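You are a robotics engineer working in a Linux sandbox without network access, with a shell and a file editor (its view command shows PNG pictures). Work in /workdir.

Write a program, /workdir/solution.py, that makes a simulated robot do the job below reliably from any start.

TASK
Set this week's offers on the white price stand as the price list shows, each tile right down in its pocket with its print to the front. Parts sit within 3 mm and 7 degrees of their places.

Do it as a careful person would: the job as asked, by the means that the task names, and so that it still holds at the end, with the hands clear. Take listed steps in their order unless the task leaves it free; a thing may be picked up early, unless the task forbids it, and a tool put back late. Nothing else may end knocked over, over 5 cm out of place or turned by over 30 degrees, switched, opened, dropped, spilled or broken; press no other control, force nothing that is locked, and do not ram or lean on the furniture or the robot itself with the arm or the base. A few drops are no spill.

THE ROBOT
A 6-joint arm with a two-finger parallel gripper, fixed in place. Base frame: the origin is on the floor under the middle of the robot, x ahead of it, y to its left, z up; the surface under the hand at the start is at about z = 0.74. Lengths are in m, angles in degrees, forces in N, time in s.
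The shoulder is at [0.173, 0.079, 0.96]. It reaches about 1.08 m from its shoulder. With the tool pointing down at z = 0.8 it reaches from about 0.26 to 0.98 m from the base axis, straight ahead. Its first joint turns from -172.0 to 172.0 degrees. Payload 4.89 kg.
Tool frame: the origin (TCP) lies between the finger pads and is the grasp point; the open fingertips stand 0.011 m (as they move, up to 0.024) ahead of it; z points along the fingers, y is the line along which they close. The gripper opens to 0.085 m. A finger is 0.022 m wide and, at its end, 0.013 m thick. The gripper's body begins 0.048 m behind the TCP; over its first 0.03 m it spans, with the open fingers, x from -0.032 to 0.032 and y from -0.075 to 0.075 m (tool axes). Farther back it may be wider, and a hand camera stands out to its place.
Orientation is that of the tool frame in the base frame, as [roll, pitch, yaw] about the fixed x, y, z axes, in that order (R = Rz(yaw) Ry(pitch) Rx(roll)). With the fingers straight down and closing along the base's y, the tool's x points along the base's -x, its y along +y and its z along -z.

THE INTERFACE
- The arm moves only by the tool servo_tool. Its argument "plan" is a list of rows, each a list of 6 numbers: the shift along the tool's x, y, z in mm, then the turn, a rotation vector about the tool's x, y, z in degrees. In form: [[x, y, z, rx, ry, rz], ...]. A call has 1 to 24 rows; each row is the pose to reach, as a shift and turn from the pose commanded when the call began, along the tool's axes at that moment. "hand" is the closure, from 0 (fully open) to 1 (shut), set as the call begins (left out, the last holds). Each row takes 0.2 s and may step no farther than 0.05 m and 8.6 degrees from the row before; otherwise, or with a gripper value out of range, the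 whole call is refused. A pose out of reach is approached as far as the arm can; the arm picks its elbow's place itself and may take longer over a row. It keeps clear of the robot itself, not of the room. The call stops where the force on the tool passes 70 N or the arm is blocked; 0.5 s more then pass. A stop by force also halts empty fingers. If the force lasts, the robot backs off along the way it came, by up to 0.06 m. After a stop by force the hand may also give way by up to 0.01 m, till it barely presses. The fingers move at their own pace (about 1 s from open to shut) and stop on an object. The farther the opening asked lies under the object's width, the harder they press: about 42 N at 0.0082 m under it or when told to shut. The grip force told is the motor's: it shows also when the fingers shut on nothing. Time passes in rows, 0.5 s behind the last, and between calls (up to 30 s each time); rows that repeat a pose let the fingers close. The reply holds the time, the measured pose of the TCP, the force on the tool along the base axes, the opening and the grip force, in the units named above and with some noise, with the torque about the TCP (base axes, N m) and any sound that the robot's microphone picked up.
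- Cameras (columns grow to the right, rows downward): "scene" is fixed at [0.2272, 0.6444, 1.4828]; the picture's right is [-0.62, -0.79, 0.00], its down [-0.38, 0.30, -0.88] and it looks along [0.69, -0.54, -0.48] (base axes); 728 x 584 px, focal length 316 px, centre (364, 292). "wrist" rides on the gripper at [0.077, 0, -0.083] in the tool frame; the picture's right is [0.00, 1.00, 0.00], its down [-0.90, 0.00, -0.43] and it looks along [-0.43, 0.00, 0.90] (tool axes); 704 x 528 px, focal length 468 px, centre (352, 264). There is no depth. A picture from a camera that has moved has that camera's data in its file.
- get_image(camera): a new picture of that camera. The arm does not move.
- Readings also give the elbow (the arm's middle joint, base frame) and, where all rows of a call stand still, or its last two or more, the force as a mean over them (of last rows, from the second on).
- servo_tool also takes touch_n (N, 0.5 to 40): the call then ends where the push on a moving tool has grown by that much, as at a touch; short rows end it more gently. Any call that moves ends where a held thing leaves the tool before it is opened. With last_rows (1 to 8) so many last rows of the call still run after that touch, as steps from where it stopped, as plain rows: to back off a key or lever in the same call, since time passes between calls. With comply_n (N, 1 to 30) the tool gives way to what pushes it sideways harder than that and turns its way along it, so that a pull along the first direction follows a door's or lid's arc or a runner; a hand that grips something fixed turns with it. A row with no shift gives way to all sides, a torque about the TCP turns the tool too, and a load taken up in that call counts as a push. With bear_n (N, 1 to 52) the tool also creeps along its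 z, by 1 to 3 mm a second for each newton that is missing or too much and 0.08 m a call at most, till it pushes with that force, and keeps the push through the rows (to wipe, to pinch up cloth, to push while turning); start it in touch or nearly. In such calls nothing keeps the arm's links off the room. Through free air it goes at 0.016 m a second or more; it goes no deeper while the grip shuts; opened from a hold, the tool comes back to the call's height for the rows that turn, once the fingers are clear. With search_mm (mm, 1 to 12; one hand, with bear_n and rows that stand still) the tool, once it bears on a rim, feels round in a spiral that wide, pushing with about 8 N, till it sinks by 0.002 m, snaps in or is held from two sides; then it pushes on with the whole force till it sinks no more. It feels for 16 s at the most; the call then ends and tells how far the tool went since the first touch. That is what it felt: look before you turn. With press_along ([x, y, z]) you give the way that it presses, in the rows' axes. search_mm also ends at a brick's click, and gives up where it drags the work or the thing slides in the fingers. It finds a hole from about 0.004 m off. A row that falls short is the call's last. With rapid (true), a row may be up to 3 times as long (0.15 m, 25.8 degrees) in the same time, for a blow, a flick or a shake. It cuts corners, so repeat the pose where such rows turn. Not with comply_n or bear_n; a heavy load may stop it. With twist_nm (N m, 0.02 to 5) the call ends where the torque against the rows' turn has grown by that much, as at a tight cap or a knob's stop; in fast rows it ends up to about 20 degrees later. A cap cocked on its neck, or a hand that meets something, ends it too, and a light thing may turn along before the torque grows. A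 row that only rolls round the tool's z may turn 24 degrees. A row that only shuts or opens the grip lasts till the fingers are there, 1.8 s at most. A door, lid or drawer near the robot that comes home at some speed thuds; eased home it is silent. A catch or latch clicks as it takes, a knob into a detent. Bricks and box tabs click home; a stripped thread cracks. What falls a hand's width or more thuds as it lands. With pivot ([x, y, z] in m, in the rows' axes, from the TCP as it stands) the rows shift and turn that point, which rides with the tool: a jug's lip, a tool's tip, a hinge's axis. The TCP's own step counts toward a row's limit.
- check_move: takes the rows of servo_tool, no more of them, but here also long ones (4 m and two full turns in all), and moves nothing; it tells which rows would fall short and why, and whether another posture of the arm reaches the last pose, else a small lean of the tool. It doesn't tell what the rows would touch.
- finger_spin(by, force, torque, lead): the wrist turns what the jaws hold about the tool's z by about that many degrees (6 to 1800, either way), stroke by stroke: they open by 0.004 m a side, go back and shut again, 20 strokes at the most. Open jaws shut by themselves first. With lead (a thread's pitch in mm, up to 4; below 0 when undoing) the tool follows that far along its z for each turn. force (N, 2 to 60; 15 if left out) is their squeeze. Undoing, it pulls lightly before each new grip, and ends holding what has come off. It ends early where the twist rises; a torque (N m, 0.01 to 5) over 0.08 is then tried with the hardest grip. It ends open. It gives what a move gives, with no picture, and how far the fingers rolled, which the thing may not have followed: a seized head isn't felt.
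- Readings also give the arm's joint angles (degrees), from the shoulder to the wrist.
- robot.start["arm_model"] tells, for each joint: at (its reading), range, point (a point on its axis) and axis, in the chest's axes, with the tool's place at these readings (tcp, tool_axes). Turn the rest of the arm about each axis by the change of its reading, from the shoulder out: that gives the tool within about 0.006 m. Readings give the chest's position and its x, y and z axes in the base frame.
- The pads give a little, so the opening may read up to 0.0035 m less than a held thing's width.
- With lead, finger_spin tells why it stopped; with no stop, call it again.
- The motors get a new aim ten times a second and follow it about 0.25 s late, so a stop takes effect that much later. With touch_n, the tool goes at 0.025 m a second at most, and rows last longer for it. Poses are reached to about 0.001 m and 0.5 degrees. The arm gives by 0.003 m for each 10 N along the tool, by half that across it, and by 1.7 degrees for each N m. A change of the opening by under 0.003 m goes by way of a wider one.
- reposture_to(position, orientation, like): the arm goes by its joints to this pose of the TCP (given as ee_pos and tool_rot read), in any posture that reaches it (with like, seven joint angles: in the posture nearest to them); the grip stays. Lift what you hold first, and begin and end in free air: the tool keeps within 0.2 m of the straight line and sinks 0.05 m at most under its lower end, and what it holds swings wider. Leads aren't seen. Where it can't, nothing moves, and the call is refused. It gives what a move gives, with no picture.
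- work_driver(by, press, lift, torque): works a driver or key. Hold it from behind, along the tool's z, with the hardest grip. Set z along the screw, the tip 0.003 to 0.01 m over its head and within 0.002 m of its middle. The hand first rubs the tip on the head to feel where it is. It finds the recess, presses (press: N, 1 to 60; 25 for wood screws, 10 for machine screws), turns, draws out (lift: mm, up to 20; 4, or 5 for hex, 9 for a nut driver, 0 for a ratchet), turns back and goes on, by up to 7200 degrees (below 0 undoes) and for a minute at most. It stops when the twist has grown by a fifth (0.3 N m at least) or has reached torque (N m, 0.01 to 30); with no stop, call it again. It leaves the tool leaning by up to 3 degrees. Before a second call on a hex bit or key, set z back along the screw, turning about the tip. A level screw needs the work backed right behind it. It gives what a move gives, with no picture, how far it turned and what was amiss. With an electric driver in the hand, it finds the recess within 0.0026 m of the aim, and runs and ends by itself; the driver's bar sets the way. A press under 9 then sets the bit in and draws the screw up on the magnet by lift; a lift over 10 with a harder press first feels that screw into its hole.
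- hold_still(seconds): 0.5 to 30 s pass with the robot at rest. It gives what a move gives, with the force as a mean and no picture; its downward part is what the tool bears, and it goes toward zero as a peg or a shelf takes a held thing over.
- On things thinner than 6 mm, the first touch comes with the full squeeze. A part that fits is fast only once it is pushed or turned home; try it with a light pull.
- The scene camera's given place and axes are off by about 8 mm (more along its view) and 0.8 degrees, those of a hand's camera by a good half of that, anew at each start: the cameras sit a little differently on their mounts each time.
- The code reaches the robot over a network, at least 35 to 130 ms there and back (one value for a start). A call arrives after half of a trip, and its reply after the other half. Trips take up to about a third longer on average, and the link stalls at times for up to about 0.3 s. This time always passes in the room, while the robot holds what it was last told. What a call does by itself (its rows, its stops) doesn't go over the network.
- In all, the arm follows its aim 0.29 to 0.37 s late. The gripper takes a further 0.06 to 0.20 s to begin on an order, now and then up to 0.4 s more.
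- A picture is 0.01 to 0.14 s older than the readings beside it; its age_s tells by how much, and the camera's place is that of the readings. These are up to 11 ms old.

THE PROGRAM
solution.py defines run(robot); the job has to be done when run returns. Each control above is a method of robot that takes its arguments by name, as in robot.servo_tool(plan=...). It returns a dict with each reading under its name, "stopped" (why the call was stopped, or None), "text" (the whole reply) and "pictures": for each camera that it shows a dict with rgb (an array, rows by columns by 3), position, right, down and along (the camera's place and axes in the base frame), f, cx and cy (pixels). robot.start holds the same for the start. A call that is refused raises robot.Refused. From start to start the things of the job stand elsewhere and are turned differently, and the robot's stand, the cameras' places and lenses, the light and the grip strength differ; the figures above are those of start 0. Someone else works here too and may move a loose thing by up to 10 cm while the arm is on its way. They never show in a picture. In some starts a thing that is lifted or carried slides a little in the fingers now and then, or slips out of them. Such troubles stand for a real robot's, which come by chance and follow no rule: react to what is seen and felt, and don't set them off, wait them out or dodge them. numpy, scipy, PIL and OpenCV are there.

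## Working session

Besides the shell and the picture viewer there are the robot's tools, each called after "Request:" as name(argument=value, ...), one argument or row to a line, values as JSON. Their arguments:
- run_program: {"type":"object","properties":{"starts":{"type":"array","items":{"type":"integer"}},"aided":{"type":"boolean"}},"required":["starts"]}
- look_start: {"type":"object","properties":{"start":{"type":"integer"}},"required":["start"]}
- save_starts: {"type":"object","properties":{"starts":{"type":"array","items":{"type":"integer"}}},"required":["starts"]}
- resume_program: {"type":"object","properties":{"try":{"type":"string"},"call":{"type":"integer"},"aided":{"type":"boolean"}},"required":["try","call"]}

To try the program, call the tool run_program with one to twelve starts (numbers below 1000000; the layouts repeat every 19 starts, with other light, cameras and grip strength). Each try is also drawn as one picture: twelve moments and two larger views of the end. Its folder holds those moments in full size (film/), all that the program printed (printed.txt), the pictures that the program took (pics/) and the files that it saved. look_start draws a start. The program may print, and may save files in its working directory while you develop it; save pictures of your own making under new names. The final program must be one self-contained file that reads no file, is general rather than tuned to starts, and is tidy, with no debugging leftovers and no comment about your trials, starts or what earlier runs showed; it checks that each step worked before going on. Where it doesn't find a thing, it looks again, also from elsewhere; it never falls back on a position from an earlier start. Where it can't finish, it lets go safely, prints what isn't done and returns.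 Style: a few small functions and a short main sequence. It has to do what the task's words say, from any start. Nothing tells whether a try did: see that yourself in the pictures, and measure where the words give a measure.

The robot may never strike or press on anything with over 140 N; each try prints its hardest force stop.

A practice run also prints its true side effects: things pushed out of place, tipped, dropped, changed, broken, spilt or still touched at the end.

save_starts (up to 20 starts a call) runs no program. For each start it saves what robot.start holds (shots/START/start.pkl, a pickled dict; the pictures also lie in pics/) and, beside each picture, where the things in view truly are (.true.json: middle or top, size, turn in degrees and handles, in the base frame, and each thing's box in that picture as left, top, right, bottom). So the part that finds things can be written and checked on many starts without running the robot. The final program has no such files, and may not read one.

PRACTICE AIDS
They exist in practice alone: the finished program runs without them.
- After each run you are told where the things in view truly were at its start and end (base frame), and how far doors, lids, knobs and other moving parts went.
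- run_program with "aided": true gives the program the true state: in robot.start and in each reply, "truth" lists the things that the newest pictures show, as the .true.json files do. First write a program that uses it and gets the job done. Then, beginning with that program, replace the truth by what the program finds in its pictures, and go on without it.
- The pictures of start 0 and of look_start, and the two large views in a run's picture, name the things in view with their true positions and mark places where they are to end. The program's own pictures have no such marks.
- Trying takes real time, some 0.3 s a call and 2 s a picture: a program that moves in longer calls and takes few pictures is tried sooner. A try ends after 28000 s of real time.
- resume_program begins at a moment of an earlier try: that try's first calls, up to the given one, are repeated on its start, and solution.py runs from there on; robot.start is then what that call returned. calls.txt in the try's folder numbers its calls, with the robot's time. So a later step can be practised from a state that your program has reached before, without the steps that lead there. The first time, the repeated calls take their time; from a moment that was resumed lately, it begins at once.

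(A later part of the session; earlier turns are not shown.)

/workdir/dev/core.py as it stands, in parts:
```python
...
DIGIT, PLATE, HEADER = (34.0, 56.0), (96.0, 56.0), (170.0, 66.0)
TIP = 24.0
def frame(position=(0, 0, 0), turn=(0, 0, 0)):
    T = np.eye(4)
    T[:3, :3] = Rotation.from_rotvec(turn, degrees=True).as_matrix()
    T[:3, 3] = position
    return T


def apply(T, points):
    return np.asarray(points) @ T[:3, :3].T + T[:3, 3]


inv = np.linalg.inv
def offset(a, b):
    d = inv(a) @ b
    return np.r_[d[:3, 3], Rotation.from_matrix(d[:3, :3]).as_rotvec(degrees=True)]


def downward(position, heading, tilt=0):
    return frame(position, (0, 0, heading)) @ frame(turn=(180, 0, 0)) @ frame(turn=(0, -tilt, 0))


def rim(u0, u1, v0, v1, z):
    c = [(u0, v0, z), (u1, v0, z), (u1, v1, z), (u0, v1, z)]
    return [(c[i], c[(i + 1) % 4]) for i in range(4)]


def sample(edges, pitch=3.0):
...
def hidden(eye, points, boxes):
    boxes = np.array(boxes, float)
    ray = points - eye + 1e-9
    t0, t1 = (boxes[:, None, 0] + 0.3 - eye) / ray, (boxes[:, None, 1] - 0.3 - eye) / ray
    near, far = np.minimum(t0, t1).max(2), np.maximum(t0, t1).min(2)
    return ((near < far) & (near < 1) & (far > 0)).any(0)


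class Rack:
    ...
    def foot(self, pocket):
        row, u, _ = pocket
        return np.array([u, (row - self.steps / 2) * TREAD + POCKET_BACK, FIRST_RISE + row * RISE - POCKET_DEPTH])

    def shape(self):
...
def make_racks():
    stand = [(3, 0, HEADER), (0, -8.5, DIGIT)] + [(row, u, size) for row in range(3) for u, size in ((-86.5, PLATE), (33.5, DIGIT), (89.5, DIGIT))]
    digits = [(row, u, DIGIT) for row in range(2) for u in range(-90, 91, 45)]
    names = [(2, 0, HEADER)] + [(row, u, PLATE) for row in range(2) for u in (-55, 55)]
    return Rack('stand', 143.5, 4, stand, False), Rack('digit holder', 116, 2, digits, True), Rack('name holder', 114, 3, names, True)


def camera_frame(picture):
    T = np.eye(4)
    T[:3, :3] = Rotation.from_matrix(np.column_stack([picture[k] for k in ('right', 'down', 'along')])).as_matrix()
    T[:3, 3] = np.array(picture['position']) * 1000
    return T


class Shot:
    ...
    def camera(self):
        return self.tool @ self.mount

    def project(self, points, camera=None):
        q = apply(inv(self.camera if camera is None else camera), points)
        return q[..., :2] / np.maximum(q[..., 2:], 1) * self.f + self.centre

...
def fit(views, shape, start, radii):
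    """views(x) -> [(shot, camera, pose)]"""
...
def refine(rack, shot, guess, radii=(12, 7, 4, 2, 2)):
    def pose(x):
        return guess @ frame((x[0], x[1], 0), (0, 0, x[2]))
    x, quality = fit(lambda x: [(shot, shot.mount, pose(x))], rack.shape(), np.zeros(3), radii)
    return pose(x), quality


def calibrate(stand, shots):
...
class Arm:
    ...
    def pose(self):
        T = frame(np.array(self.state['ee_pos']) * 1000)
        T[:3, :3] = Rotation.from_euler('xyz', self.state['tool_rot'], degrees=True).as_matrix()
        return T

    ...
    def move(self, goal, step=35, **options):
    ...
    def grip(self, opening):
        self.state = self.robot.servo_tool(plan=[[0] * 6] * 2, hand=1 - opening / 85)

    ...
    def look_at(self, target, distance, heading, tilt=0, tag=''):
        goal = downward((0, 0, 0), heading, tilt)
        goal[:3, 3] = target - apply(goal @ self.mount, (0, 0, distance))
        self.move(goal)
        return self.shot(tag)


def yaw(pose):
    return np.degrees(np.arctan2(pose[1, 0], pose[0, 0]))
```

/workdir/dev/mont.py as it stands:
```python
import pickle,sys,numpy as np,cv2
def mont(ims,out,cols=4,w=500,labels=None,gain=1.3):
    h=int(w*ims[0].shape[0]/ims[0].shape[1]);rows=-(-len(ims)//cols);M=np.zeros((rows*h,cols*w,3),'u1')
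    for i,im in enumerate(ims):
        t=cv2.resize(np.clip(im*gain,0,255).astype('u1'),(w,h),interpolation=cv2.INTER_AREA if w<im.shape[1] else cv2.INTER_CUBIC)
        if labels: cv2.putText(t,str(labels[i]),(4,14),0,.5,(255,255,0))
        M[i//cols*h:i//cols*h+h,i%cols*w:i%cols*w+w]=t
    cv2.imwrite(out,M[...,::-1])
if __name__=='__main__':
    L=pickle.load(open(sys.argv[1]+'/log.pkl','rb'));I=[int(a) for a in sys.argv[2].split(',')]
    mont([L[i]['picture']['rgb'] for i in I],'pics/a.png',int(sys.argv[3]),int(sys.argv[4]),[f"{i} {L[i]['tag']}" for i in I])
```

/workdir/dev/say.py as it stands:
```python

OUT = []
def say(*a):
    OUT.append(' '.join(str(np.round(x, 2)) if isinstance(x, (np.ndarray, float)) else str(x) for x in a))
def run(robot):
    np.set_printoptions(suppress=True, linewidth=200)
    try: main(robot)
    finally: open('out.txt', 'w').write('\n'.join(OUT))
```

Request:
run_program(
  starts=[3],
)

```text
start 3: the program ran to its end; ended at 147 s after 117 calls; force stops 0; side effects: none; picture: runs/007_start3/film.png
truly, at the start (base frame, m): price stand middle [0.574, -0.275, 0.816], turned -93.0 degrees; six cans nameplate middle [0.573, 0.118, 0.822], turned -88.0 degrees; number one tile middle [0.484, -0.523, 0.822], turned -68.0 degrees; number two tile middle [0.488, -0.667, 0.78], turned -68.0 degrees; number nine tile middle [0.467, -0.481, 0.822], turned -68.0 degrees; mint water nameplate middle [0.523, 0.116, 0.78], turned -88.0 degrees; number three tile middle [0.438, -0.542, 0.78], turned -68.0 degrees; number eight tile middle [0.501, -0.565, 0.822], turned -68.0 degrees; green tea nameplate middle [0.577, 0.008, 0.822], turned -88.0 degrees; number four tile middle [0.518, -0.606, 0.822],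 turned -68.0 degrees; number five tile middle [0.471, -0.625, 0.78], turned -68.0 degrees; offer header middle [0.625, 0.065, 0.869], turned -88.0 degrees; jasmine tea nameplate middle [0.527, 0.006, 0.78], turned -88.0 degrees; number seven tile middle [0.421, -0.5, 0.78], turned -68.0 degrees
truly, at the end (base frame, m): price stand middle [0.574, -0.275, 0.816], turned -93.0 degrees; six cans nameplate middle [0.573, 0.118, 0.822], turned -88.0 degrees; number one tile middle [0.484, -0.523, 0.822], turned -68.0 degrees; number two tile middle [0.488, -0.667, 0.78], turned -68.0 degrees; number nine tile middle [0.467, -0.481, 0.822], turned -68.0 degrees; mint water nameplate middle [0.523, 0.116, 0.78], turned -88.0 degrees; number three tile middle [0.438, -0.542, 0.78], turned -68.0 degrees; number eight tile middle [0.501, -0.565, 0.822], turned -68.0 degrees; green tea nameplate middle [0.577, 0.008, 0.822], turned -88.0 degrees; number four tile middle [0.518, -0.606, 0.822], turned -68.0 degrees; number five tile middle [0.471, -0.625, 0.78], turned -68.0 degrees; offer header middle [0.625, 0.065, 0.869], turned -88.0 degrees; jasmine tea nameplate middle [0.527, 0.006, 0.78], turned -88.0 degrees; name holder middle [0.586, 0.063, 0.795], turned -88.0 degrees; number seven tile middle [0.421, -0.5, 0.78], turned -68.0 degrees; price list middle [0.847, -0.47, 0.953], turned -90.0 degrees
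```

```bash
cd /workdir; d=$(ls -d runs/* | tail -1); cat $d/out.txt
```

```text
zero
[[-0.4 -0.4 -0.4 -0.4]
 [ 0.7  0.7  0.7  0.7]
 [-0.4 -0.4 -0.4 -0.4]
 [ 0.2  0.2  0.2  0.2]
 [ 0.1  0.1  0.1  0.1]
 [-0.  -0.  -0.  -0. ]]
x
[[-0.4 -0.4  0.3  0.3  0.3  1.5  1.3  1.3  1.3  2.2]
 [ 0.7  0.7 -0.1 -0.1 -0.1 -0.2 -0.2 -0.2 -0.2  0.7]
 [-0.4 -0.4 -0.4 -0.4 -0.4 -0.5 -0.4 -0.4 -0.4 -0.4]
 [ 0.2  0.2  0.2  0.2  0.2  0.2  0.2  0.2  0.2  0.2]
 [ 0.1  0.1  0.1  0.1  0.1  0.1  0.1  0.1  0.1  0.1]
 [-0.  -0.  -0.  -0.  -0.  -0.  -0.  -0.  -0.  -0. ]]
-x
[[ 2.1  2.2  2.2  0.6  0.9  0.9  0.9  0.9  0.9  0.9]
 [ 0.7  0.7  0.7  0.6  0.6  0.6  0.6  0.7  0.7  0.6]
 [-0.4 -0.4 -0.4 -0.6 -0.7 -0.7 -0.7 -0.7 -0.7 -0.7]
 [ 0.2  0.2  0.2  0.2  0.2  0.2  0.2  0.2  0.2  0.2]
 [ 0.1  0.1  0.1  0.1  0.1  0.1  0.1  0.1  0.1  0.1]
 [-0.  -0.  -0.  -0.  -0.  -0.  -0.  -0.  -0.  -0. ]]
y
[[ 0.4  0.5  0.5  0.5  0.5  0.   0.   0.   0.   0. ]
 [ 1.4  1.3  1.3  1.3  1.3  1.9  1.9  1.9  1.9  1.9]
 [ 0.2  0.1  0.1  0.1  0.1  0.3  0.2  0.2  0.2  0.2]
 [ 0.2  0.2  0.2  0.2  0.2  0.2  0.2  0.2  0.2  0.2]
 [ 0.1  0.1  0.1  0.1  0.1  0.1  0.1  0.1  0.1  0.1]
 [-0.  -0.  -0.  -0.  -0.  -0.  -0.  -0.  -0.  -0. ]]
-y
[[ 0.   0.  -0.1 -1.1 -0.2 -0.3]
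 [ 1.9  1.9  0.7  0.2 -0.5 -1.7]
 [ 0.2  0.2  0.   1.   1.2  0.3]
 [ 0.2  0.2  0.2  0.2  0.2  0.2]
 [ 0.1  0.1  0.1  0.1  0.1  0.1]
 [-0.  -0.  -0.  -0.  -0.  -0. ]]
rz
[[-0.3 -0.3 -0.1 -0.1 -0.1 -0.1 -0.1 -0.1]
 [-1.6 -1.6 -1.8 -1.8 -1.8 -1.8 -1.8 -1.8]
 [ 0.4  0.3  0.4  0.5  0.5  0.5  0.5  0.5]
 [ 0.2  0.2 -0.1  0.   0.   0.   0.   0. ]
 [ 0.1  0.1 -0.1 -0.1 -0.1 -0.1 -0.1 -0.1]
 [-0.  -0.   0.4  0.4  0.4  0.9  0.9  0.9]]
rx
[[-0.1  -0.1  -0.1  -0.2  -0.2  -0.3  -0.2  -0.2 ]
 [-1.8  -1.8  -1.8  -1.6  -1.7  -1.6  -1.5  -1.5 ]
 [ 0.5   0.5   0.5   0.4   0.4  -0.3  -0.3  -0.3 ]
 [ 0.    0.    0.    0.3   0.3   0.7   0.7   0.7 ]
 [-0.1  -0.1  -0.1   0.3   0.3  -0.09 -0.09 -0.09]
 [ 0.9   0.9   0.9   0.9   0.9   0.9   0.9   0.9 ]]
2 3 [(15.1, ''), (14.3, ''), (14.5, ''), (15.6, ''), (15.1, '')]
2 15 [(15.3, ''), (14.8, ''), (15.7, ''), (15.3, ''), (15.5, '')]
3 3 [(14.1, ''), (15.3, ''), (15.6, ''), (15.6, ''), (14.7, '')]
3 15 [(15.7, ''), (14.8, ''), (16.4, ''), (15.1, ''), (14.3, '')]
4 3 [(14.9, ''), (16.3, ''), (14.9, ''), (15.4, ''), (15.7, '')]
4 15 [(14.4, ''), (14.7, ''), (14.4, ''), (15.1, ''), (15.5, '')]
```

```bash
cd /workdir; cat > dev/t1.py <<'E'
import sys; sys.path.insert(0,'dev')
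from core import *
np.set_printoptions(precision=2,suppress=True,linewidth=160)
L=pickle.load(open('runs/006_start0/log.pkl','rb'))
def shot(i):
    r=L[i];return Shot(r['picture'],camera_frame(r['picture'])@inv(r['given']),r['mount'],r['state']['gripper_width']*1000)
stand,digits,names=make_racks()
names.pose=frame((588.5,79.85,740),(0,0,-86.82))
def tile_shape(size,lo=0):
    w,h=size;top=rim(-w/2,w/2,-4,4,h)
    return (*sample(top+[(a,(*a[:2],lo)) for a,_ in top],2),[((-w/2,-4,0),(w/2,4,h))])
for i in (8,9,11,12,18,22):
    s=shot(i);g=names.pose@frame(names.foot((2,0,HEADER)))
    x,q=fit(lambda x:[(s,s.mount,g@frame((x[0],x[1],0),(x[2],0,x[3])))],tile_shape(HEADER,14),np.zeros(4),(12,7,4,2,2))
    print(i,L[i]['tag'],x,q)
E
python3 dev/t1.py; cat runs/006_start0/calls.txt | sed -n 84,98p; ls runs/006_start0/film
```

```text
8 high [0.07 0.93 0.95 0.01] 0.9029850746268657
9 low [ 0.   -0.32 -0.25  0.06] 0.7788461538461539
11 high [ -2.74 -14.93 -12.41  -3.43] 0.5163043478260869
12 low [0. 0. 0. 0.] 0.0
18 held [ -3.48 -14.72 -11.06  -4.16] 0.4873417721518987
22 held [ 0.04 -0.17  0.61  0.03] 0.979381443298969
84 117.3 s servo_tool
85 119.5 s servo_tool
86 119.5 s get_image
87 121.8 s servo_tool
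88 122.9 s servo_tool
89 124.5 s servo_tool
90 125.6 s servo_tool
91 126.7 s servo_tool
92 128.2 s servo_tool
93 129.2 s servo_tool
94 130.8 s servo_tool
95 130.9 s get_image
96 133.5 s servo_tool
97 133.6 s get_image
98 135.1 s servo_tool
00_0s.png
01_17s.png
02_28s.png
03_41s.png
04_53s.png
05_68s.png
06_79s.png
07_90s.png
08_101s.png
09_116s.png
10_131s.png
11_144s.png
```

```bash
cd /workdir; cat >> dev/t1.py <<'E'
from mont import mont
ims=[]
for i in (8,11,18):
    s=shot(i);im=cv2.resize(s.rgb,None,fx=3,fy=3,interpolation=cv2.INTER_CUBIC)
    P,_,B=names.shape();k=~hidden(apply(inv(names.pose),s.camera[:3,3]),P,B)
    for q in s.project(apply(names.pose,P[k])): cv2.circle(im,tuple(((q+.5)*3).astype(int)),1,(0,255,255),-1)
    ims.append(im[:1400,800:1900])
mont(ims,'pics/a.png',3,600)
E
python3 dev/t1.py >/dev/null
```

```text
(no output)
```

View /workdir/pics/a.png

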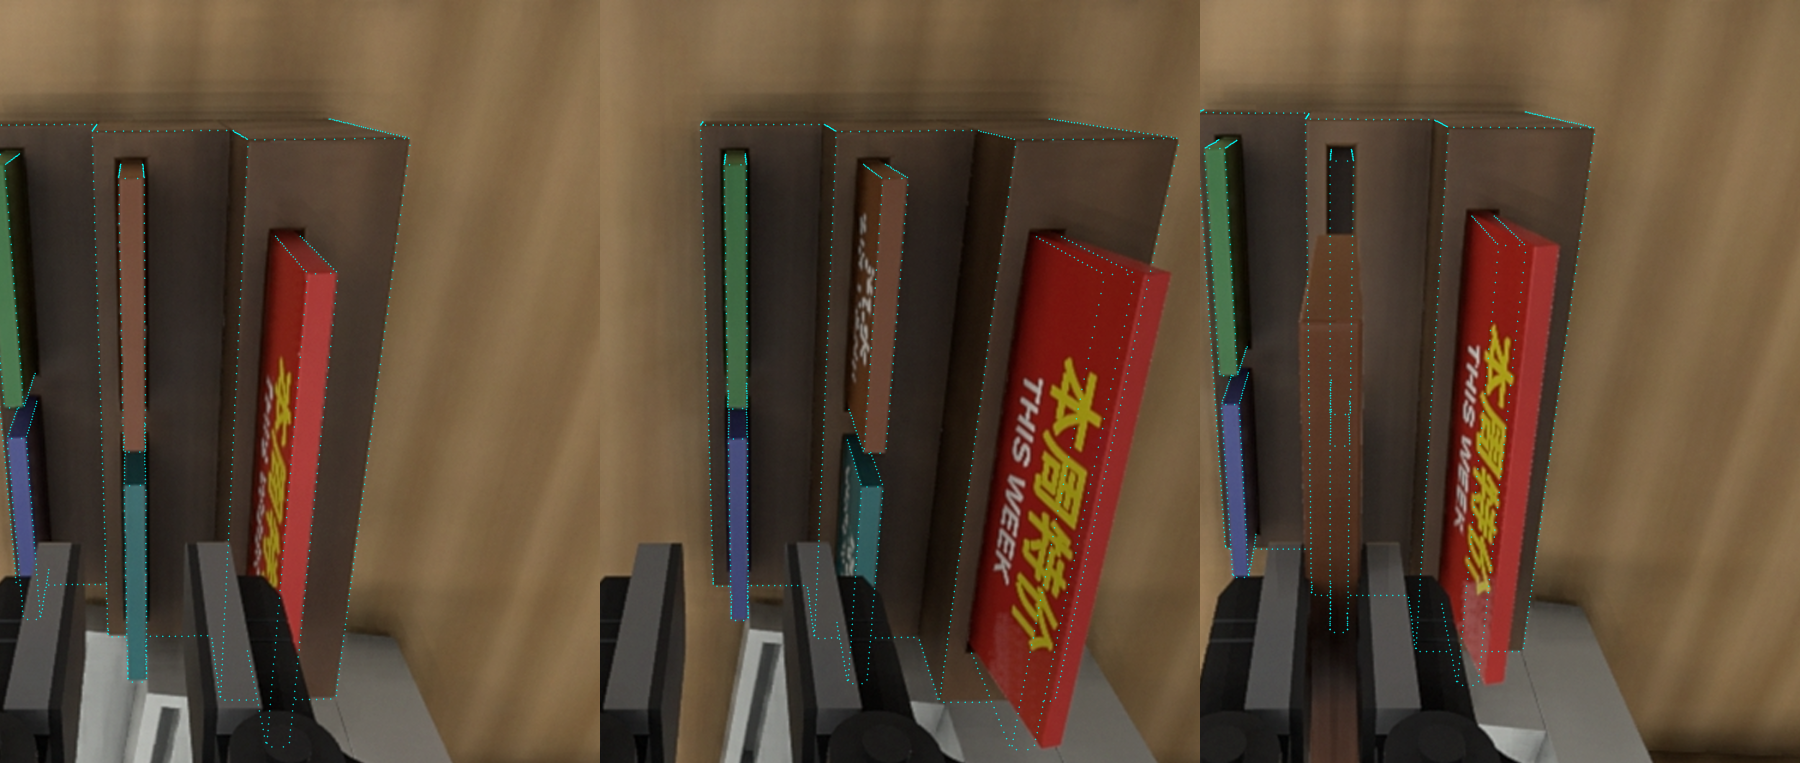

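```bash
cd /workdir; cat dev/core.py dev/say.py > solution.py; cat >> solution.py <<'E'
def tile_shape(size, lo=0):
    w, h = size; top = rim(-w / 2, w / 2, -4, 4, h)
    return (*sample(top + [(a, (*a[:2], lo)) for a, _ in top] + (rim(-w / 2, w / 2, -4, 4, 0) if lo == 0 else []), 1.5), [((-w / 2, -4, 0), (w / 2, 4, h))])
def true_pose(arm, rack):
    ref = {'stand': [('price stand', None)], 'digit holder': [(f'number {n} tile', (1 - i // 5, -90 + 45 * (i % 5), DIGIT)) for i, n in enumerate('nine one eight four six seven three zero five two'.split()) if n in ('six', 'seven', 'zero', 'five')],
           'name holder': [('offer header', (2, 0, HEADER)), ('jasmine tea nameplate', (0, 55, PLATE))]}[rack.name]
    if rack.name in arm.truth: ref = [(rack.name, None)]
    for n, p in ref:
        if n in arm.truth:
            t = arm.truth[n]; T = frame((t['centre'][0] * 1000, t['centre'][1] * 1000, 740), (0, 0, t['yaw']))
            return T if p is None else T @ frame(-rack.foot(p) * [1, 1, 0])
def locate(arm, rack, tag):
    s = arm.shot(tag); T = true_pose(arm, rack)
    if T is not None and np.linalg.norm(offset(rack.pose, T)[:2]) > 5:
        say('MOVED', rack.name, offset(rack.pose, T), tag); T[2, 3] = rack.pose[2, 3]; rack.pose = T
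    p, q = refine(rack, s, rack.pose, (5, 3, 2)); d = offset(rack.pose, p)[[0, 1, 5]]; rack.pose = p
    arm.log[-1].update(rack=rack.name, pose=p, filled=set(rack.filled))
    return s, d, q
def high(T):
    T = T.copy(); T[2, 3] = 1050; return T
def in_hand(arm, name, hold, size):
    t = arm.truth.get(name)
    arm.log[-1].update(hold=hold, size=size, name=name)
    if t is None: return None
    return np.r_[apply(inv(arm.pose @ hold), np.array(t['centre']) * 1000) - [0, 0, size[1] / 2], t['tilt']]
def main(robot):
    arm = Arm(robot)
    stand, digits, names = racks = make_racks()
    arm.move(downward((450, arm.pose[1, 3], 1130), 180))
    for y in (-550, -220, 110):
        arm.move(downward((530, y, 1135), 180, -10)); arm.shot('survey')
        for r in racks:
            if r.pose is None: r.pose = true_pose(arm, r)
    c = apply(stand.pose, (0, 0, 90)); f = (yaw(stand.pose) - 90) % 360
    shots = [arm.look_at(c, d, h, t, 'calib') for d, h, t in ((330, 180, 15), (330, 230, 0), (300, 160, -20), (330, 110, 0), (330, 50, 0))]
    arm.mount, stand.pose, q = calibrate(stand, shots)
    say('calib', offset(arm.given_mount, arm.mount), stand.pose[:3, 3], yaw(stand.pose), q)
    arm.look_at(np.array([900, -400, 950]), 560, 180, 30, 'list')
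    for r in (digits, names):
        r.pose[2, 3] = stand.pose[2, 3]
        arm.move(high(downward(r.pose[:3, 3], 180)))
        arm.look_at(apply(r.pose, (0, 0, 70)), 310, (yaw(r.pose) - 90) % 360, 20, 'front')
    D = {n: (1 - i // 5, -90 + 45 * (i % 5), DIGIT) for i, n in enumerate('nine one eight four six seven three zero five two'.split())}
    jobs = [(f'number {n} tile', digits, D[n], (row, u, DIGIT), 18) for n, row, u in (('one', 0, -8.5), ('two', 0, 33.5), ('nine', 0, 89.5), ('three', 1, 33.5), ('eight', 1, 89.5), ('four', 2, 33.5), ('five', 2, 89.5))]
    jobs += [('six cans nameplate', names, (1, -55, PLATE), (0, -86.5, PLATE), 12), ('mint water nameplate', names, (0, -55, PLATE), (1, -86.5, PLATE), 18), ('green tea nameplate', names, (1, 55, PLATE), (2, -86.5, PLATE), 12), ('offer header', names, (2, 0, HEADER), (3, 0, HEADER), 20)]
    for name, rack, pocket, to, depth in jobs:
        size = pocket[2]; hold = inv(downward((-20 * (size == HEADER), 0, size[1] - depth + TIP), 180))
        def at(r, p, up=0): return r.pose @ frame(r.foot(p) + [0, 0, up]) @ inv(hold)
        arm.move(high(at(rack, pocket)), hand=1 - 17 / 85)
        s, d, q = locate(arm, rack, 'pick'); o = ['pick', d, q]
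        if abs(d).max() > 3 or np.linalg.norm(offset(arm.pose, at(rack, pocket))[:2]) > 8:
            arm.move(high(at(rack, pocket))); s, d, q = locate(arm, rack, 'pick')
        arm.move(at(rack, pocket, depth + 4)); arm.move(at(rack, pocket), touch_n=3)
        if arm.state['stopped']: say('TOUCH', name, offset(at(rack, pocket), arm.pose))
        arm.grip(0); h = inv(arm.pose) @ rack.pose @ frame(rack.foot(pocket)); h[1, 3] = 0; h[:3, :3] = hold[:3, :3]
        o += ['e', offset(at(rack, pocket), arm.pose)[:3], arm.state['grasp_force']]
        arm.move(at(rack, pocket, 20), step=7); rack.filled.remove(pocket)
        def lost(stage):
            if arm.opening < 5 or arm.state['stopped']:
                say('LOST?', name, stage, arm.state['text'].replace('\n', '; ')); arm.state = robot.hold_still(seconds=1)
                arm.move(high(arm.pose)); arm.shot('lost'); say(arm.truth.get(name))
                arm.log[-1]['scene'] = r = robot.get_image(camera='scene'); say([t for t in r['truth'] if t['name'] == name])
                return arm.opening < 5
        if lost('lift'): continue
        arm.move(high(arm.pose))
        if lost('up'): continue
        hold = h
        arm.move(high(at(stand, to)))
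        if lost('carry'): continue
        s, d, q = locate(arm, stand, 'over'); o += ['over', d, q, in_hand(arm, name, hold, size)]
        arm.move(at(stand, to, 62))
        if lost('down'): continue
        s, d, q = locate(arm, stand, 'near'); ih = in_hand(arm, name, hold, size); o += ['near', d, q, ih]
        if ih is None or abs(ih).max() > 1.6: say('SLID', name, ih)
        for k in range(3):
            arm.move(at(stand, to, 18), step=15)
            e = offset(stand.pose @ frame(stand.foot(to) + [0, 0, 18]), arm.pose @ hold)
            if abs(e[:2]).max() > 0.6: arm.move(at(stand, to, 17))
            arm.move(at(stand, to, -1), step=3, touch_n=10)
            e = offset(stand.pose @ frame(stand.foot(to)), arm.pose @ hold); o += ['ins', e[:3], np.array(arm.state['force']), bool(arm.state['stopped'])]
            if e[2] < 8: break
        arm.grip(17); stand.filled.add(to)
        arm.move(high(arm.pose)); s, d, q = locate(arm, stand, 'after')
        t = arm.truth.get(name)
        if t: o += ['true', apply(inv(stand.pose), np.array(t['centre']) * 1000) - stand.foot(to) - [0, 0, size[1] / 2], t['tilt']]
        say(name, *o)
    pickle.dump(arm.log, open('log.pkl', 'wb'))
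E
cp solution.py dev/aided1.py
```

```text
(no output)
```

Request:
run_program(
  starts=[0,4,2],
  aided=true,
)

```text
start 0: the program ran to its end; ended at 319 s after 219 calls; force stops 0; side effects: none; picture: runs/008_start0/film.png
truly, at the start (base frame, m): price stand middle [0.628, -0.218, 0.816], turned -95.0 degrees; six cans nameplate middle [0.575, 0.134, 0.822], turned -87.0 degrees; number one tile middle [0.582, -0.515, 0.822], turned -104.0 degrees; number two tile middle [0.5, -0.633, 0.78], turned -104.0 degrees; number nine tile middle [0.593, -0.471, 0.822], turned -104.0 degrees; mint water nameplate middle [0.525, 0.131, 0.78], turned -87.0 degrees; number three tile middle [0.533, -0.502, 0.78], turned -104.0 degrees; number eight tile middle [0.57, -0.558, 0.822], turned -104.0 degrees; green tea nameplate middle [0.581, 0.024, 0.822], turned -87.0 degrees; number four tile middle [0.559, -0.602, 0.822], turned -104.0 degrees; number five tile middle [0.511, -0.59, 0.78], turned -104.0 degrees; offer header middle [0.628, 0.082, 0.869], turned -87.0 degrees; number seven tile middle [0.544, -0.459, 0.78], turned -104.0 degrees; number zero tile middle [0.522, -0.546, 0.78], turned -104.0 degrees; digit holder middle [0.557, -0.555, 0.774], turned -104.0 degrees; number six tile middle [0.548, -0.646, 0.822], turned -104.0 degrees
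truly, at the end (base frame, m): price stand middle [0.628, -0.218, 0.816], turned -95.0 degrees; six cans nameplate middle [0.55, -0.124, 0.78], turned -95.0 degrees; number one tile middle [0.543, -0.202, 0.78], turned -96.0 degrees; number two tile middle [0.539, -0.244, 0.78], turned -95.0 degrees; number nine tile middle [0.534, -0.3, 0.78], turned -95.0 degrees; mint water nameplate middle [0.6, -0.129, 0.822], turned -95.0 degrees; number three tile middle [0.588, -0.249, 0.822], turned -95.0 degrees; number eight tile middle [0.583, -0.304, 0.822], turned -95.0 degrees; green tea nameplate middle [0.649, -0.134, 0.864], turned -95.0 degrees; number four tile middle [0.639, -0.253, 0.864], turned -95.0 degrees; number five tile middle [0.634, -0.309, 0.864], turned -95.0 degrees; offer header middle [0.691, -0.224, 0.911], turned -95.0 degrees; price list middle [0.895, -0.412, 0.953], turned -90.0 degrees; jasmine tea nameplate middle [0.531, 0.021, 0.78], turned -87.0 degrees; number seven tile middle [0.544, -0.459, 0.78], turned -104.0 degrees; name holder middle [0.589, 0.08, 0.795], turned -87.0 degrees

start 4: the program ran to its end; ended at 342 s after 206 calls; force stops 0; side effects: none; picture: runs/008_start4/film.png
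truly, at the start (base frame, m): price stand middle [0.488, -0.306, 0.816], turned 170.0 degrees; six cans nameplate middle [0.564, 0.019, 0.822], turned -105.0 degrees; number one tile middle [0.532, -0.544, 0.822], turned -74.0 degrees; number two tile middle [0.522, -0.687, 0.78], turned -74.0 degrees; number nine tile middle [0.52, -0.501, 0.822], turned -74.0 degrees; mint water nameplate middle [0.516, 0.032, 0.78], turned -105.0 degrees; number three tile middle [0.484, -0.558, 0.78], turned -74.0 degrees; number eight tile middle [0.545, -0.587, 0.822], turned -74.0 degrees; green tea nameplate middle [0.536, -0.088, 0.822], turned -105.0 degrees; number four tile middle [0.558, -0.63, 0.822], turned -74.0 degrees; number five tile middle [0.51, -0.644, 0.78], turned -74.0 degrees; offer header middle [0.598, -0.048, 0.869], turned -105.0 degrees; number seven tile middle [0.472, -0.515, 0.78], turned -74.0 degrees; jasmine tea nameplate middle [0.487, -0.075, 0.78], turned -105.0 degrees; number zero tile middle [0.497, -0.601, 0.78], turned -74.0 degrees
truly, at the end (base frame, m): price stand middle [0.488, -0.306, 0.816], turned 170.0 degrees; six cans nameplate middle [0.588, -0.236, 0.78], turned 170.0 degrees; number two tile middle [0.47, -0.215, 0.78], turned 170.0 degrees; number nine tile middle [0.415, -0.206, 0.78], turned 171.0 degrees; mint water nameplate middle [0.579, -0.285, 0.822], turned 170.0 degrees; number three tile middle [0.461, -0.264, 0.822], turned 170.0 degrees; number eight tile middle [0.406, -0.254, 0.822], turned 170.0 degrees; green tea nameplate middle [0.571, -0.334, 0.864], turned 170.0 degrees; number four tile middle [0.452, -0.313, 0.864], turned 170.0 degrees; number five tile middle [0.398, -0.304, 0.864], turned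 170.0 degrees; offer header middle [0.598, -0.047, 0.869], turned -105.0 degrees; name holder middle [0.561, -0.037, 0.795], turned -105.0 degrees; jasmine tea nameplate middle [0.487, -0.075, 0.78], turned -105.0 degrees; thumb nut middle [0.458, 0.255, 0.747], turned 90.0 degrees; pegboard panel middle [0.619, 0.32, 0.8], turned -90.0 degrees; pegboard panel middle [0.653, 0.32, 0.8], turned -90.0 degrees

start 2: the program ran to its end; ended at 325 s after 207 calls; force stops 0; side effects: none; picture: runs/008_start2/film.png
truly, at the start (base frame, m): price stand middle [0.72, -0.179, 0.816], turned -94.0 degrees; six cans nameplate middle [0.725, 0.182, 0.822], turned -126.0 degrees; number one tile middle [0.676, -0.441, 0.822], turned -72.0 degrees; number two tile middle [0.671, -0.585, 0.78], turned -72.0 degrees; number nine tile middle [0.662, -0.399, 0.822], turned -72.0 degrees; mint water nameplate middle [0.685, 0.211, 0.78], turned -126.0 degrees; number three tile middle [0.628, -0.457, 0.78], turned -72.0 degrees; number eight tile middle [0.69, -0.484, 0.822], turned -72.0 degrees; green tea nameplate middle [0.661, 0.093, 0.822], turned -126.0 degrees; number four tile middle [0.704, -0.527, 0.822], turned -72.0 degrees; number five tile middle [0.657, -0.543, 0.78], turned -72.0 degrees; offer header middle [0.734, 0.108, 0.869], turned -126.0 degrees
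truly, at the end (base frame, m): price stand middle [0.72, -0.179, 0.816], turned -94.0 degrees; six cans nameplate middle [0.639, -0.087, 0.78], turned -94.0 degrees; number one tile middle [0.634, -0.165, 0.78], turned -93.0 degrees; number two tile middle [0.631, -0.207, 0.78], turned -94.0 degrees; number nine tile middle [0.628, -0.263, 0.78], turned -93.0 degrees; mint water nameplate middle [0.689, -0.09, 0.822], turned -93.0 degrees; number three tile middle [0.681, -0.21, 0.822], turned -93.0 degrees; number eight tile middle [0.678, -0.266, 0.822], turned -93.0 degrees; green tea nameplate middle [0.739, -0.093, 0.864], turned -94.0 degrees; number four tile middle [0.731, -0.213, 0.864], turned -94.0 degrees; number five tile middle [0.728, -0.269, 0.864], turned -94.0 degrees; offer header middle [0.784, -0.182, 0.911], turned -93.0 degrees; price list middle [0.99, -0.371, 0.953], turned -89.0 degrees; name holder middle [0.702, 0.131, 0.795], turned -126.0 degrees; number seven tile middle [0.614, -0.415, 0.78], turned -72.0 degrees; jasmine tea nameplate middle [0.62, 0.122, 0.78], turned -126.0 degrees
```

```bash
cd /workdir; d=$(ls -d runs/* | tail -3); for x in $d; do echo; echo $x; grep -E "^[A-Z]|calib|^\[|^\{|^None" $x/out.txt | cut -c1-600; done; cat runs/008_start0/out.txt | tr -s ' '
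```

```text
runs/008_start0
calib [ 1.13 -2.02  4.1   0.26  0.06  0.07] [ 627.37 -218.21  739.83] -95.25 0.95

runs/008_start2
calib [ 2.04 -3.83 -0.96  0.21  0.15 -0.09] [ 718.55 -177.79  739.41] -93.45 0.95
SLID number eight tile [ 1.7  -0.47  0.58  0.  ]

runs/008_start4
calib [-2.77  2.17 -9.09  0.14  0.4  -0.27] [ 488.66 -304.64  739.36] 170.24 0.94
TOUCH offer header [ -0.88   1.55 -19.94  -0.     0.1    0.13]
LOST? offer header lift clock: 338.7; ee_pos: [0.6041, -0.0283, 0.926]; tool_rot: [-180.0, 0.0, 75.4]; force: [-1.1, -0.7, 2.8]; ft_torque: [-0.04, -0.01, 0.0]; gripper_width: 0.0; grasp_force: 11.2; joint angles: [-17.2, 12.9, 0.0, 108.9, 121.8, 90.0, 87.4]; elbow: [0.1525, -0.0202, 1.376]; joints allow a turn about the tool's z of: [80.0, -260.0]; chest position: [-0.0001, 0.0, 0.9599]; chest axes: [[1.0, 0.0, 0.0001], [0.0, 1.0, 0.0], [-0.0001, 0.0, 1.0]]
{'name': 'offer header', 'centre': [0.598, -0.047, 0.869], 'size': [0.17, 0.008, 0.066], 'yaw': -105.0, 'tilt': 0, 'foot_top_z': [0.836, 0.902]}
[{'name': 'offer header', 'centre': [0.598, -0.047, 0.869], 'size': [0.17, 0.008, 0.066], 'yaw': -105.0, 'tilt': 0, 'foot_top_z': [0.836, 0.902]}]
calib [ 1.13 -2.02 4.1 0.26 0.06 0.07] [ 627.37 -218.21 739.83] -95.25 0.95
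number one tile pick [-0.08 -0.34 -0.27] 0.94 e [-0.86 -0.86 0.53] 42.0 over [-0.04 0.17 -0. ] 0.87 [ 0.94 -0.32 -0.23 0. ] near [0.3 0.17 0.08] 0.71 [-0.14 0.43 0.37 0. ] ins [-0.17 0.57 11.51] [-1.9 2.7 1.8] True ins [0.1 0.4 0.1] [-0.2 1. 4.5] False true [0.15 0.43 0.17] 0
number two tile pick [ 0.08 -0.21 0.06] 0.88 e [-0.95 0.06 -0.87] 41.6 over [-0.16 -0.04 -0.02] 0.91 [-0.25 -0.44 0.06 0. ] near [ 0.67 0.15 -0.04] 0.74 [ 0.02 0.53 -0.04 0. ] ins [-0.31 -0.3 0.21] [-0.5 0.4 4.8] False true [0.61 0.39 0.17] 0
number nine tile pick [-0.16 0.19 -0.09] 0.9 e [ 0.66 0.56 -0.07] 42.0 over [ 0.24 -0.03 0.08] 0.94 [-0.08 0.41 0.66 0. ] near [ 0.5 -0. 0.03] 0.64 [-0.52 0.37 0.46 0. ] ins [ 1.87 1.57 13.71] [ 0.6 -0.3 -0.2] True ins [0.16 0.14 0.01] [1.2 2.2 0.1] False true [0.48 0.51 0.17] 0
number three tile pick [ 0.04 -0.05 0.03] 0.93 e [-0.45 1.1 0.73] 41.7 over [0.2 0.21 0.02] 0.85 [ 0.43 -0.4 0.66 0. ] near [ 0.26 -0.07 -0.01] 0.67 [0.39 0.36 0.86 0. ] ins [-0.3 -0.22 -0.2 ] [1.5 2.8 0.5] False true [ 0.69 -0.4 0.17] 0
number eight tile pick [-0.03 -0.02 -0.01] 0.89 e [ 0.71 0.35 -1.37] 41.9 over [-0.23 -0.15 0.05] 0.83 [-0.02 0.23 0.76 1. ] near [ 0.63 0.19 -0.08] 0.61 [-0.39 0.28 0.65 1. ] ins [-0.37 0.34 -0.09] [ 1.2 -1.1 1.5] False true [ 0.12 -0.52 0.17] 0
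number four tile pick [-0.07 0.06 0.07] 0.88 e [ 0.55 -0.47 -1.17] 41.6 over [ 0.06 -0.1 -0.06] 0.78 [ 0.43 -0.47 0.66 0. ] near [ 0.54 0.12 -0.04] 0.65 [ 0.28 -0.38 -0.03 1. ] ins [-0.4 0.4 0. ] [0.3 0.6 2.6] False true [0.18 0.84 0.17] 0
number five tile pick [ 0.04 -0.13 -0.11] 0.9 e [-0.14 0.71 -0.37] 41.3 over [0.22 0.15 0.04] 0.8 [-0.43 -0.19 -0.43 0. ] near [ 0.75 0.15 -0.24] 0.63 [-0.1 0.45 -0.34 0. ] ins [-0.59 0.84 0.2 ] [-1.6 5.3 3.5] False true [0.12 0.64 0.17] 0
six cans nameplate pick [ 0.27 -0.17 0.17] 0.93 e [1.65 1.31 0.23] 41.8 over [-0.15 -0.3 -0.06] 0.7 [-0.07 -0.46 -0.04 1. ] near [ 0.45 0.44 -0.04] 0.56 [-0.08 -0.44 0.26 1. ] ins [-0.32 0.47 0. ] [ 2.4 -0.2 1.2] False true [-0.3 0.69 0.17] 0
mint water nameplate pick [-0.33 -0.12 0.04] 0.96 e [ 0.07 0.52 -1.07] 41.9 over [0.34 0.03 0.02] 0.72 [ 0.85 -0.44 0.36 0. ] near [-0.04 0.33 -0.02] 0.66 [ 0.76 -0.24 0.77 0. ] ins [ 1.95 0.95 13.8 ] [-0.3 0.6 3.9] True ins [-0.44 0.88 -0.2 ] [-0.4 0. 1. ] False true [0.02 0.67 0.17] 0
green tea nameplate pick [-0.02 -0.16 0.04] 0.93 e [-0.37 1.73 0.03] 42.0 over [ 0.13 0.23 -0.03] 0.75 [ 0.39 -0.07 0.16 0. ] near [0.11 0.14 0.03] 0.6 [ 0.6 -0.46 0.16 1. ] ins [ 0.07 -0.08 0. ] [-0.3 3. 3.6] False true [ 0.36 -0.21 0.17] 0
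offer header pick [ 0.14 0.19 -0.1 ] 0.93 e [-0.63 -1.19 -0.27] 41.8 over [-0.01 0.03 0.01] 0.73 [0.11 0.28 0.13 1. ] near [-0.1 -0.04 -0.04] 0.68 [ 0.58 -0.52 -0.27 0. ] ins [-0.21 -0.1 0.1 ] [-0.3 4.9 2.4] False true [-0.4 0.1 0.17] 0
```

```bash
cd /workdir; cat runs/008_start4/out.txt | tr -s ' ' | grep -v LOST | cut -c1-260 | head -13;  cat runs/008_start2/out.txt | tr -s ' ' | sed 's/pick.*near/../' | cut -c1-260; python3 - <<'E'
import pickle
L=pickle.load(open('runs/008_start4/log.pkl','rb'))
print([(i,r['tag']) for i,r in enumerate(L)][-8:])
E
python3 dev/mont.py runs/008_start4 0,1,2,3,8,9,10,47,51,52 5 400
```

```text
calib [-2.77 2.17 -9.09 0.14 0.4 -0.27] [ 488.66 -304.64 739.36] 170.24 0.94
number one tile pick [-0.34 0.47 0.58] 0.89 e [ 0.86 0.5 -1.44] 21.2 over [-0.68 -0.21 -0.01] 0.88 [ 0.67 -0.35 -0.37 1. ] near [0.44 0.44 0.01] 0.81 [ 0.44 -0.04 0.84 1. ] ins [-0.31 0.49 -0.2 ] [-1.8 -2.1 6. ] False true [1.14 0.9 0.64] 0
number two tile pick [-0.09 -0.66 0.01] 0.9 e [0.51 0.12 0.46] 20.9 over [-0.07 -0.02 0.05] 0.89 [ 0.35 -0.55 0.64 0. ] near [ 0.65 0.09 -0.02] 0.71 [1.04 0.47 1.05 0. ] ins [-0.26 0.8 0.1 ] [ 2.2 -1. 4.6] False true [0.71 1.08 0.64] 0
number nine tile pick [ 0.63 0.78 -0.1 ] 0.92 e [-0.24 -0.63 -0.44] 21.2 over [-0.01 0.02 0.05] 0.96 [0.13 0.24 0.04 0. ] near [ 0.04 -0.28 0.25] 0.71 [0.17 0.56 0.64 0. ] ins [-0.29 1.16 0.1 ] [0.6 0.2 0.7] False true [0.42 1.75 0.64] 0
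number three tile pick [-0.82 -0.18 0.06] 0.89 e [-0.12 0.25 0.06] 20.4 over [ 0.35 0.19 -0.02] 0.91 [ 0.85 -0.57 0.74 0. ] near [ 0.29 0.24 -0.02] 0.74 [0.75 0.02 0.34 0. ] ins [-0.53 0.57 0.5 ] [-0.6 -2.9 0.6] False true [0.97 0.76 0.64] 0
number eight tile pick [ 0.36 -0.3 -0.02] 0.9 e [ 0.73 -0.1 0.86] 20.9 over [ 0.07 -0.08 0.11] 0.89 [ 1.06 -0.23 0.94 0. ] near [ 0.09 -0.21 0.04] 0.74 [0.54 0.02 0.24 0. ] ins [-0.16 -0.98 14. ] [ 1. -0.4 -0.2] True ins [-0.17 0.58 -0. ] [ 0.5 -3.1 0.4] False
number four tile pick [ 0.06 -0.1 0.03] 0.85 e [-0.58 -0.54 -0.64] 20.9 over [ 0.61 0.36 -0.05] 0.89 [ 0.25 -0.16 0.64 0. ] near [ 0.26 0.25 -0.06] 0.73 [ 0.68 -0.35 1.24 0. ] ins [-0.22 0.48 -0.19] [ 2.9 -1.2 3.9] False true [1.49 0.69 0.64] 0
number five tile pick [-0.47 0.14 -0.03] 0.84 e [-0.19 -0.26 0.06] 20.8 over [0.3 0.1 0.14] 0.83 [ 0.66 -0.76 0.24 0. ] near [-0.06 0.12 -0.14] 0.6 [0.88 0.29 0.14 0. ] ins [-0.13 0.46 0.1 ] [-1.6 -0.9 5.3] False true [0.23 1.02 0.64] 0
six cans nameplate pick [-1.31 0.2 0.06] 0.93 e [-0.22 0.67 -0.04] 21.0 over [-0.05 0.61 -0.17] 0.71 [1.2 0. 1.14 0. ] near [ 0.53 0.17 -0.1 ] 0.7 [1.05 0.07 1.05 0. ] ins [-0.74 0.73 0.1 ] [-1.2 -0.8 3.7] False true [0.5 1.38 0.64] 0
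mint water nameplate pick [-0.54 -0.27 0.04] 0.95 e [-0.55 -0.4 0.56] 20.8 over [ 0.32 -0.11 -0.02] 0.84 [0.72 0.3 0.44 1. ] near [-0.01 0.86 0.07] 0.7 [1.56 0.54 0.35 0. ] ins [-0.73 0.49 -0.2 ] [-0.8 -0.8 5.4] False true [0.74 0.97 0.64] 0
green tea nameplate pick [0.05 0.13 0.03] 0.94 e [-0.27 0.05 -0.24] 21.0 over [-0.06 -0.26 -0.01] 0.78 [ 0.75 -0.25 0.14 1. ] near [-0.01 0.43 -0.02] 0.74 [1.3 0.1 0.83 1. ] ins [-0.77 0.32 0.1 ] [0.5 0.6 0.1] False true [0.36 1.04 0.64] 0
TOUCH offer header [ -0.88 1.55 -19.94 -0. 0.1 0.13]
{'name': 'offer header', 'centre': [0.598, -0.047, 0.869], 'size': [0.17, 0.008, 0.066], 'yaw': -105.0, 'tilt': 0, 'foot_top_z': [0.836, 0.902]}
calib [ 2.04 -3.83 -0.96 0.21 0.15 -0.09] [ 718.55 -177.79 739.41] -93.45 0.95
number one tile .. [-0.45 0.3 0.05] 0.68 [ 1.01 -0.3 1.28 0. ] ins [-0.23 0.82 0. ] [-0.2 -0.7 1.3] False true [1.36 1.13 0.59] 0
number two tile .. [-0.19 -0. 0.09] 0.75 [ 1.46 -0.41 1.08 0. ] ins [ 0.14 0.73 -0.1 ] [ 1. -0.1 2.7] False true [1.47 0.57 0.59] 0
number nine tile .. [0.23 0.41 0.02] 0.79 [ 0.98 -0.21 0.28 0. ] ins [0.06 0.46 0.1 ] [1.1 0.4 2.4] False true [1.45 0.9 0.59] 0
number three tile .. [0.06 0.11 0.01] 0.73 [ 0.89 -0.44 0.59 0. ] ins [0.08 0.78 0. ] [0.4 0.1 2.9] False true [0.95 0.62 0.59] 0
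SLID number eight tile [ 1.7 -0.47 0.58 0. ]
number eight tile .. [ 0.16 -0. 0.04] 0.69 [ 1.7 -0.47 0.58 0. ] ins [-0.13 0.84 0.2 ] [2.2 3.7 3.9] False true [1.36 1.17 0.59] 0
number four tile .. [ 0.29 0.18 -0.08] 0.67 [ 1.49 -0.17 0.69 1. ] ins [-0.2 1. 0.4] [ 0.1 -0.2 0.3] False true [0.8 0.95 0.59] 0
number five tile .. [ 0.18 0.6 -0.21] 0.66 [ 1.21 -0.29 0.89 0. ] ins [-0.6 0.62 -0.1 ] [3.8 0.4 4. ] False true [1.24 1.41 0.59] 0
six cans nameplate .. [-0.06 0.11 -0.2 ] 0.59 [0.03 0.37 0.37 1. ] ins [0.41 0.57 0.41] [ 0.1 -0.8 1.7] False true [1.14 0.83 0.59] 0
mint water nameplate .. [-0.01 0.49 -0.04] 0.71 [-0.55 0.32 0.79 0. ] ins [0.46 0.58 0.2 ] [-0.3 -4.1 1.8] False true [0.59 1.15 0.59] 0
green tea nameplate .. [-0.25 0.18 -0.04] 0.64 [ 0.16 -0.01 0.09 1. ] ins [ 0.16 -0.02 0.1 ] [ 0.7 -0.4 0.2] False true [0.41 1.26 0.59] 0
offer header .. [ 0.36 -0.11 0.04] 0.66 [0.51 0.43 0.85 0. ] ins [-0.09 1.12 -0.23] [0.6 0.4 0.8] False true [0.68 1.7 0.59] 0
[(45, 'near'), (46, 'after'), (47, 'pick'), (48, 'over'), (49, 'near'), (50, 'after'), (51, 'pick'), (52, 'lost')]
```

View /workdir/pics/a.png

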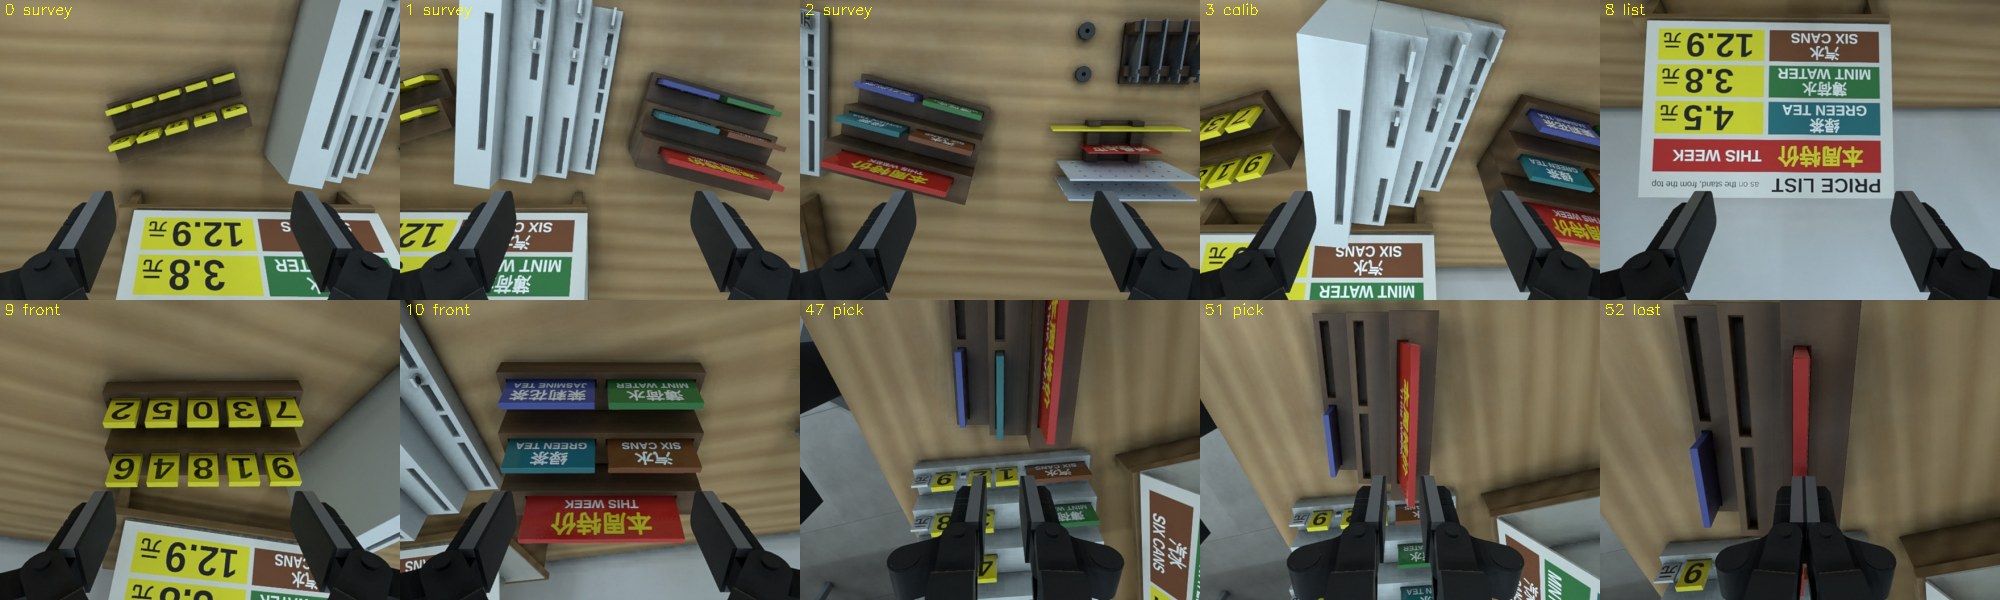

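```bash
cd /workdir; cat dev/core.py dev/say.py > solution.py; cat >> solution.py <<'E'
def main(robot):
    arm = Arm(robot)
    p = robot.start['pictures']['scene']; C = np.array(p['position']) * 1000; a = np.array(p['along']); h = np.degrees(np.arctan2(a[1], a[0]))
    at = C + [230 * np.cos(np.radians(h)), 230 * np.sin(np.radians(h)), -100]
    out = []
    for hd, w in ((h + 180, 8), (h + 180, 14), (h + 180, 20), (h + 90, 14)):
        arm.move(downward(at, hd)); arm.grip(w); arm.grip(w)
        out.append((robot.get_image(camera='scene')['pictures']['scene'], arm.pose, arm.opening))
    pickle.dump(out, open('log.pkl', 'wb'))
E
```

```text
(no output)
```

Request:
run_program(
  starts=[13],
  aided=true,
)

```text
start 13: the program ran to its end; ended at 19 s after 16 calls; force stops 0; side effects: none; picture: runs/009_start13/film.png
truly, at the start (base frame, m): price stand middle [0.562, -0.224, 0.816], turned -155.0 degrees; six cans nameplate middle [0.512, 0.123, 0.822], turned -84.0 degrees; number one tile middle [0.504, -0.492, 0.822], turned -63.0 degrees; number two tile middle [0.521, -0.635, 0.78], turned -63.0 degrees; number nine tile middle [0.483, -0.452, 0.822], turned -63.0 degrees; mint water nameplate middle [0.462, 0.118, 0.78], turned -84.0 degrees; number three tile middle [0.459, -0.515, 0.78], turned -63.0 degrees; number eight tile middle [0.524, -0.533, 0.822], turned -63.0 degrees; green tea nameplate middle [0.523, 0.014, 0.822], turned -84.0 degrees; number four tile middle [0.545, -0.573, 0.822], turned -63.0 degrees; number five tile middle [0.5, -0.595, 0.78], turned -63.0 degrees; offer header middle [0.567, 0.073, 0.869], turned -84.0 degrees; jasmine tea nameplate middle [0.473, 0.009, 0.78], turned -84.0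 degrees; number seven tile middle [0.439, -0.475, 0.78], turned -63.0 degrees; price list middle [0.847, -0.42, 0.953], turned -90.0 degrees; digit holder middle [0.512, -0.539, 0.774], turned -63.0 degrees
truly, at the end (base frame, m): price stand middle [0.562, -0.224, 0.816], turned -155.0 degrees; six cans nameplate middle [0.512, 0.123, 0.822], turned -84.0 degrees; number one tile middle [0.504, -0.492, 0.822], turned -63.0 degrees; number two tile middle [0.521, -0.635, 0.78], turned -63.0 degrees; number nine tile middle [0.483, -0.452, 0.822], turned -63.0 degrees; mint water nameplate middle [0.462, 0.118, 0.78], turned -84.0 degrees; number three tile middle [0.459, -0.515, 0.78], turned -63.0 degrees; number eight tile middle [0.524, -0.533, 0.822], turned -63.0 degrees; green tea nameplate middle [0.523, 0.014, 0.822], turned -84.0 degrees; number four tile middle [0.545, -0.573, 0.822], turned -63.0 degrees; number five tile middle [0.5, -0.595, 0.78], turned -63.0 degrees; offer header middle [0.567, 0.073, 0.869], turned -84.0 degrees
```

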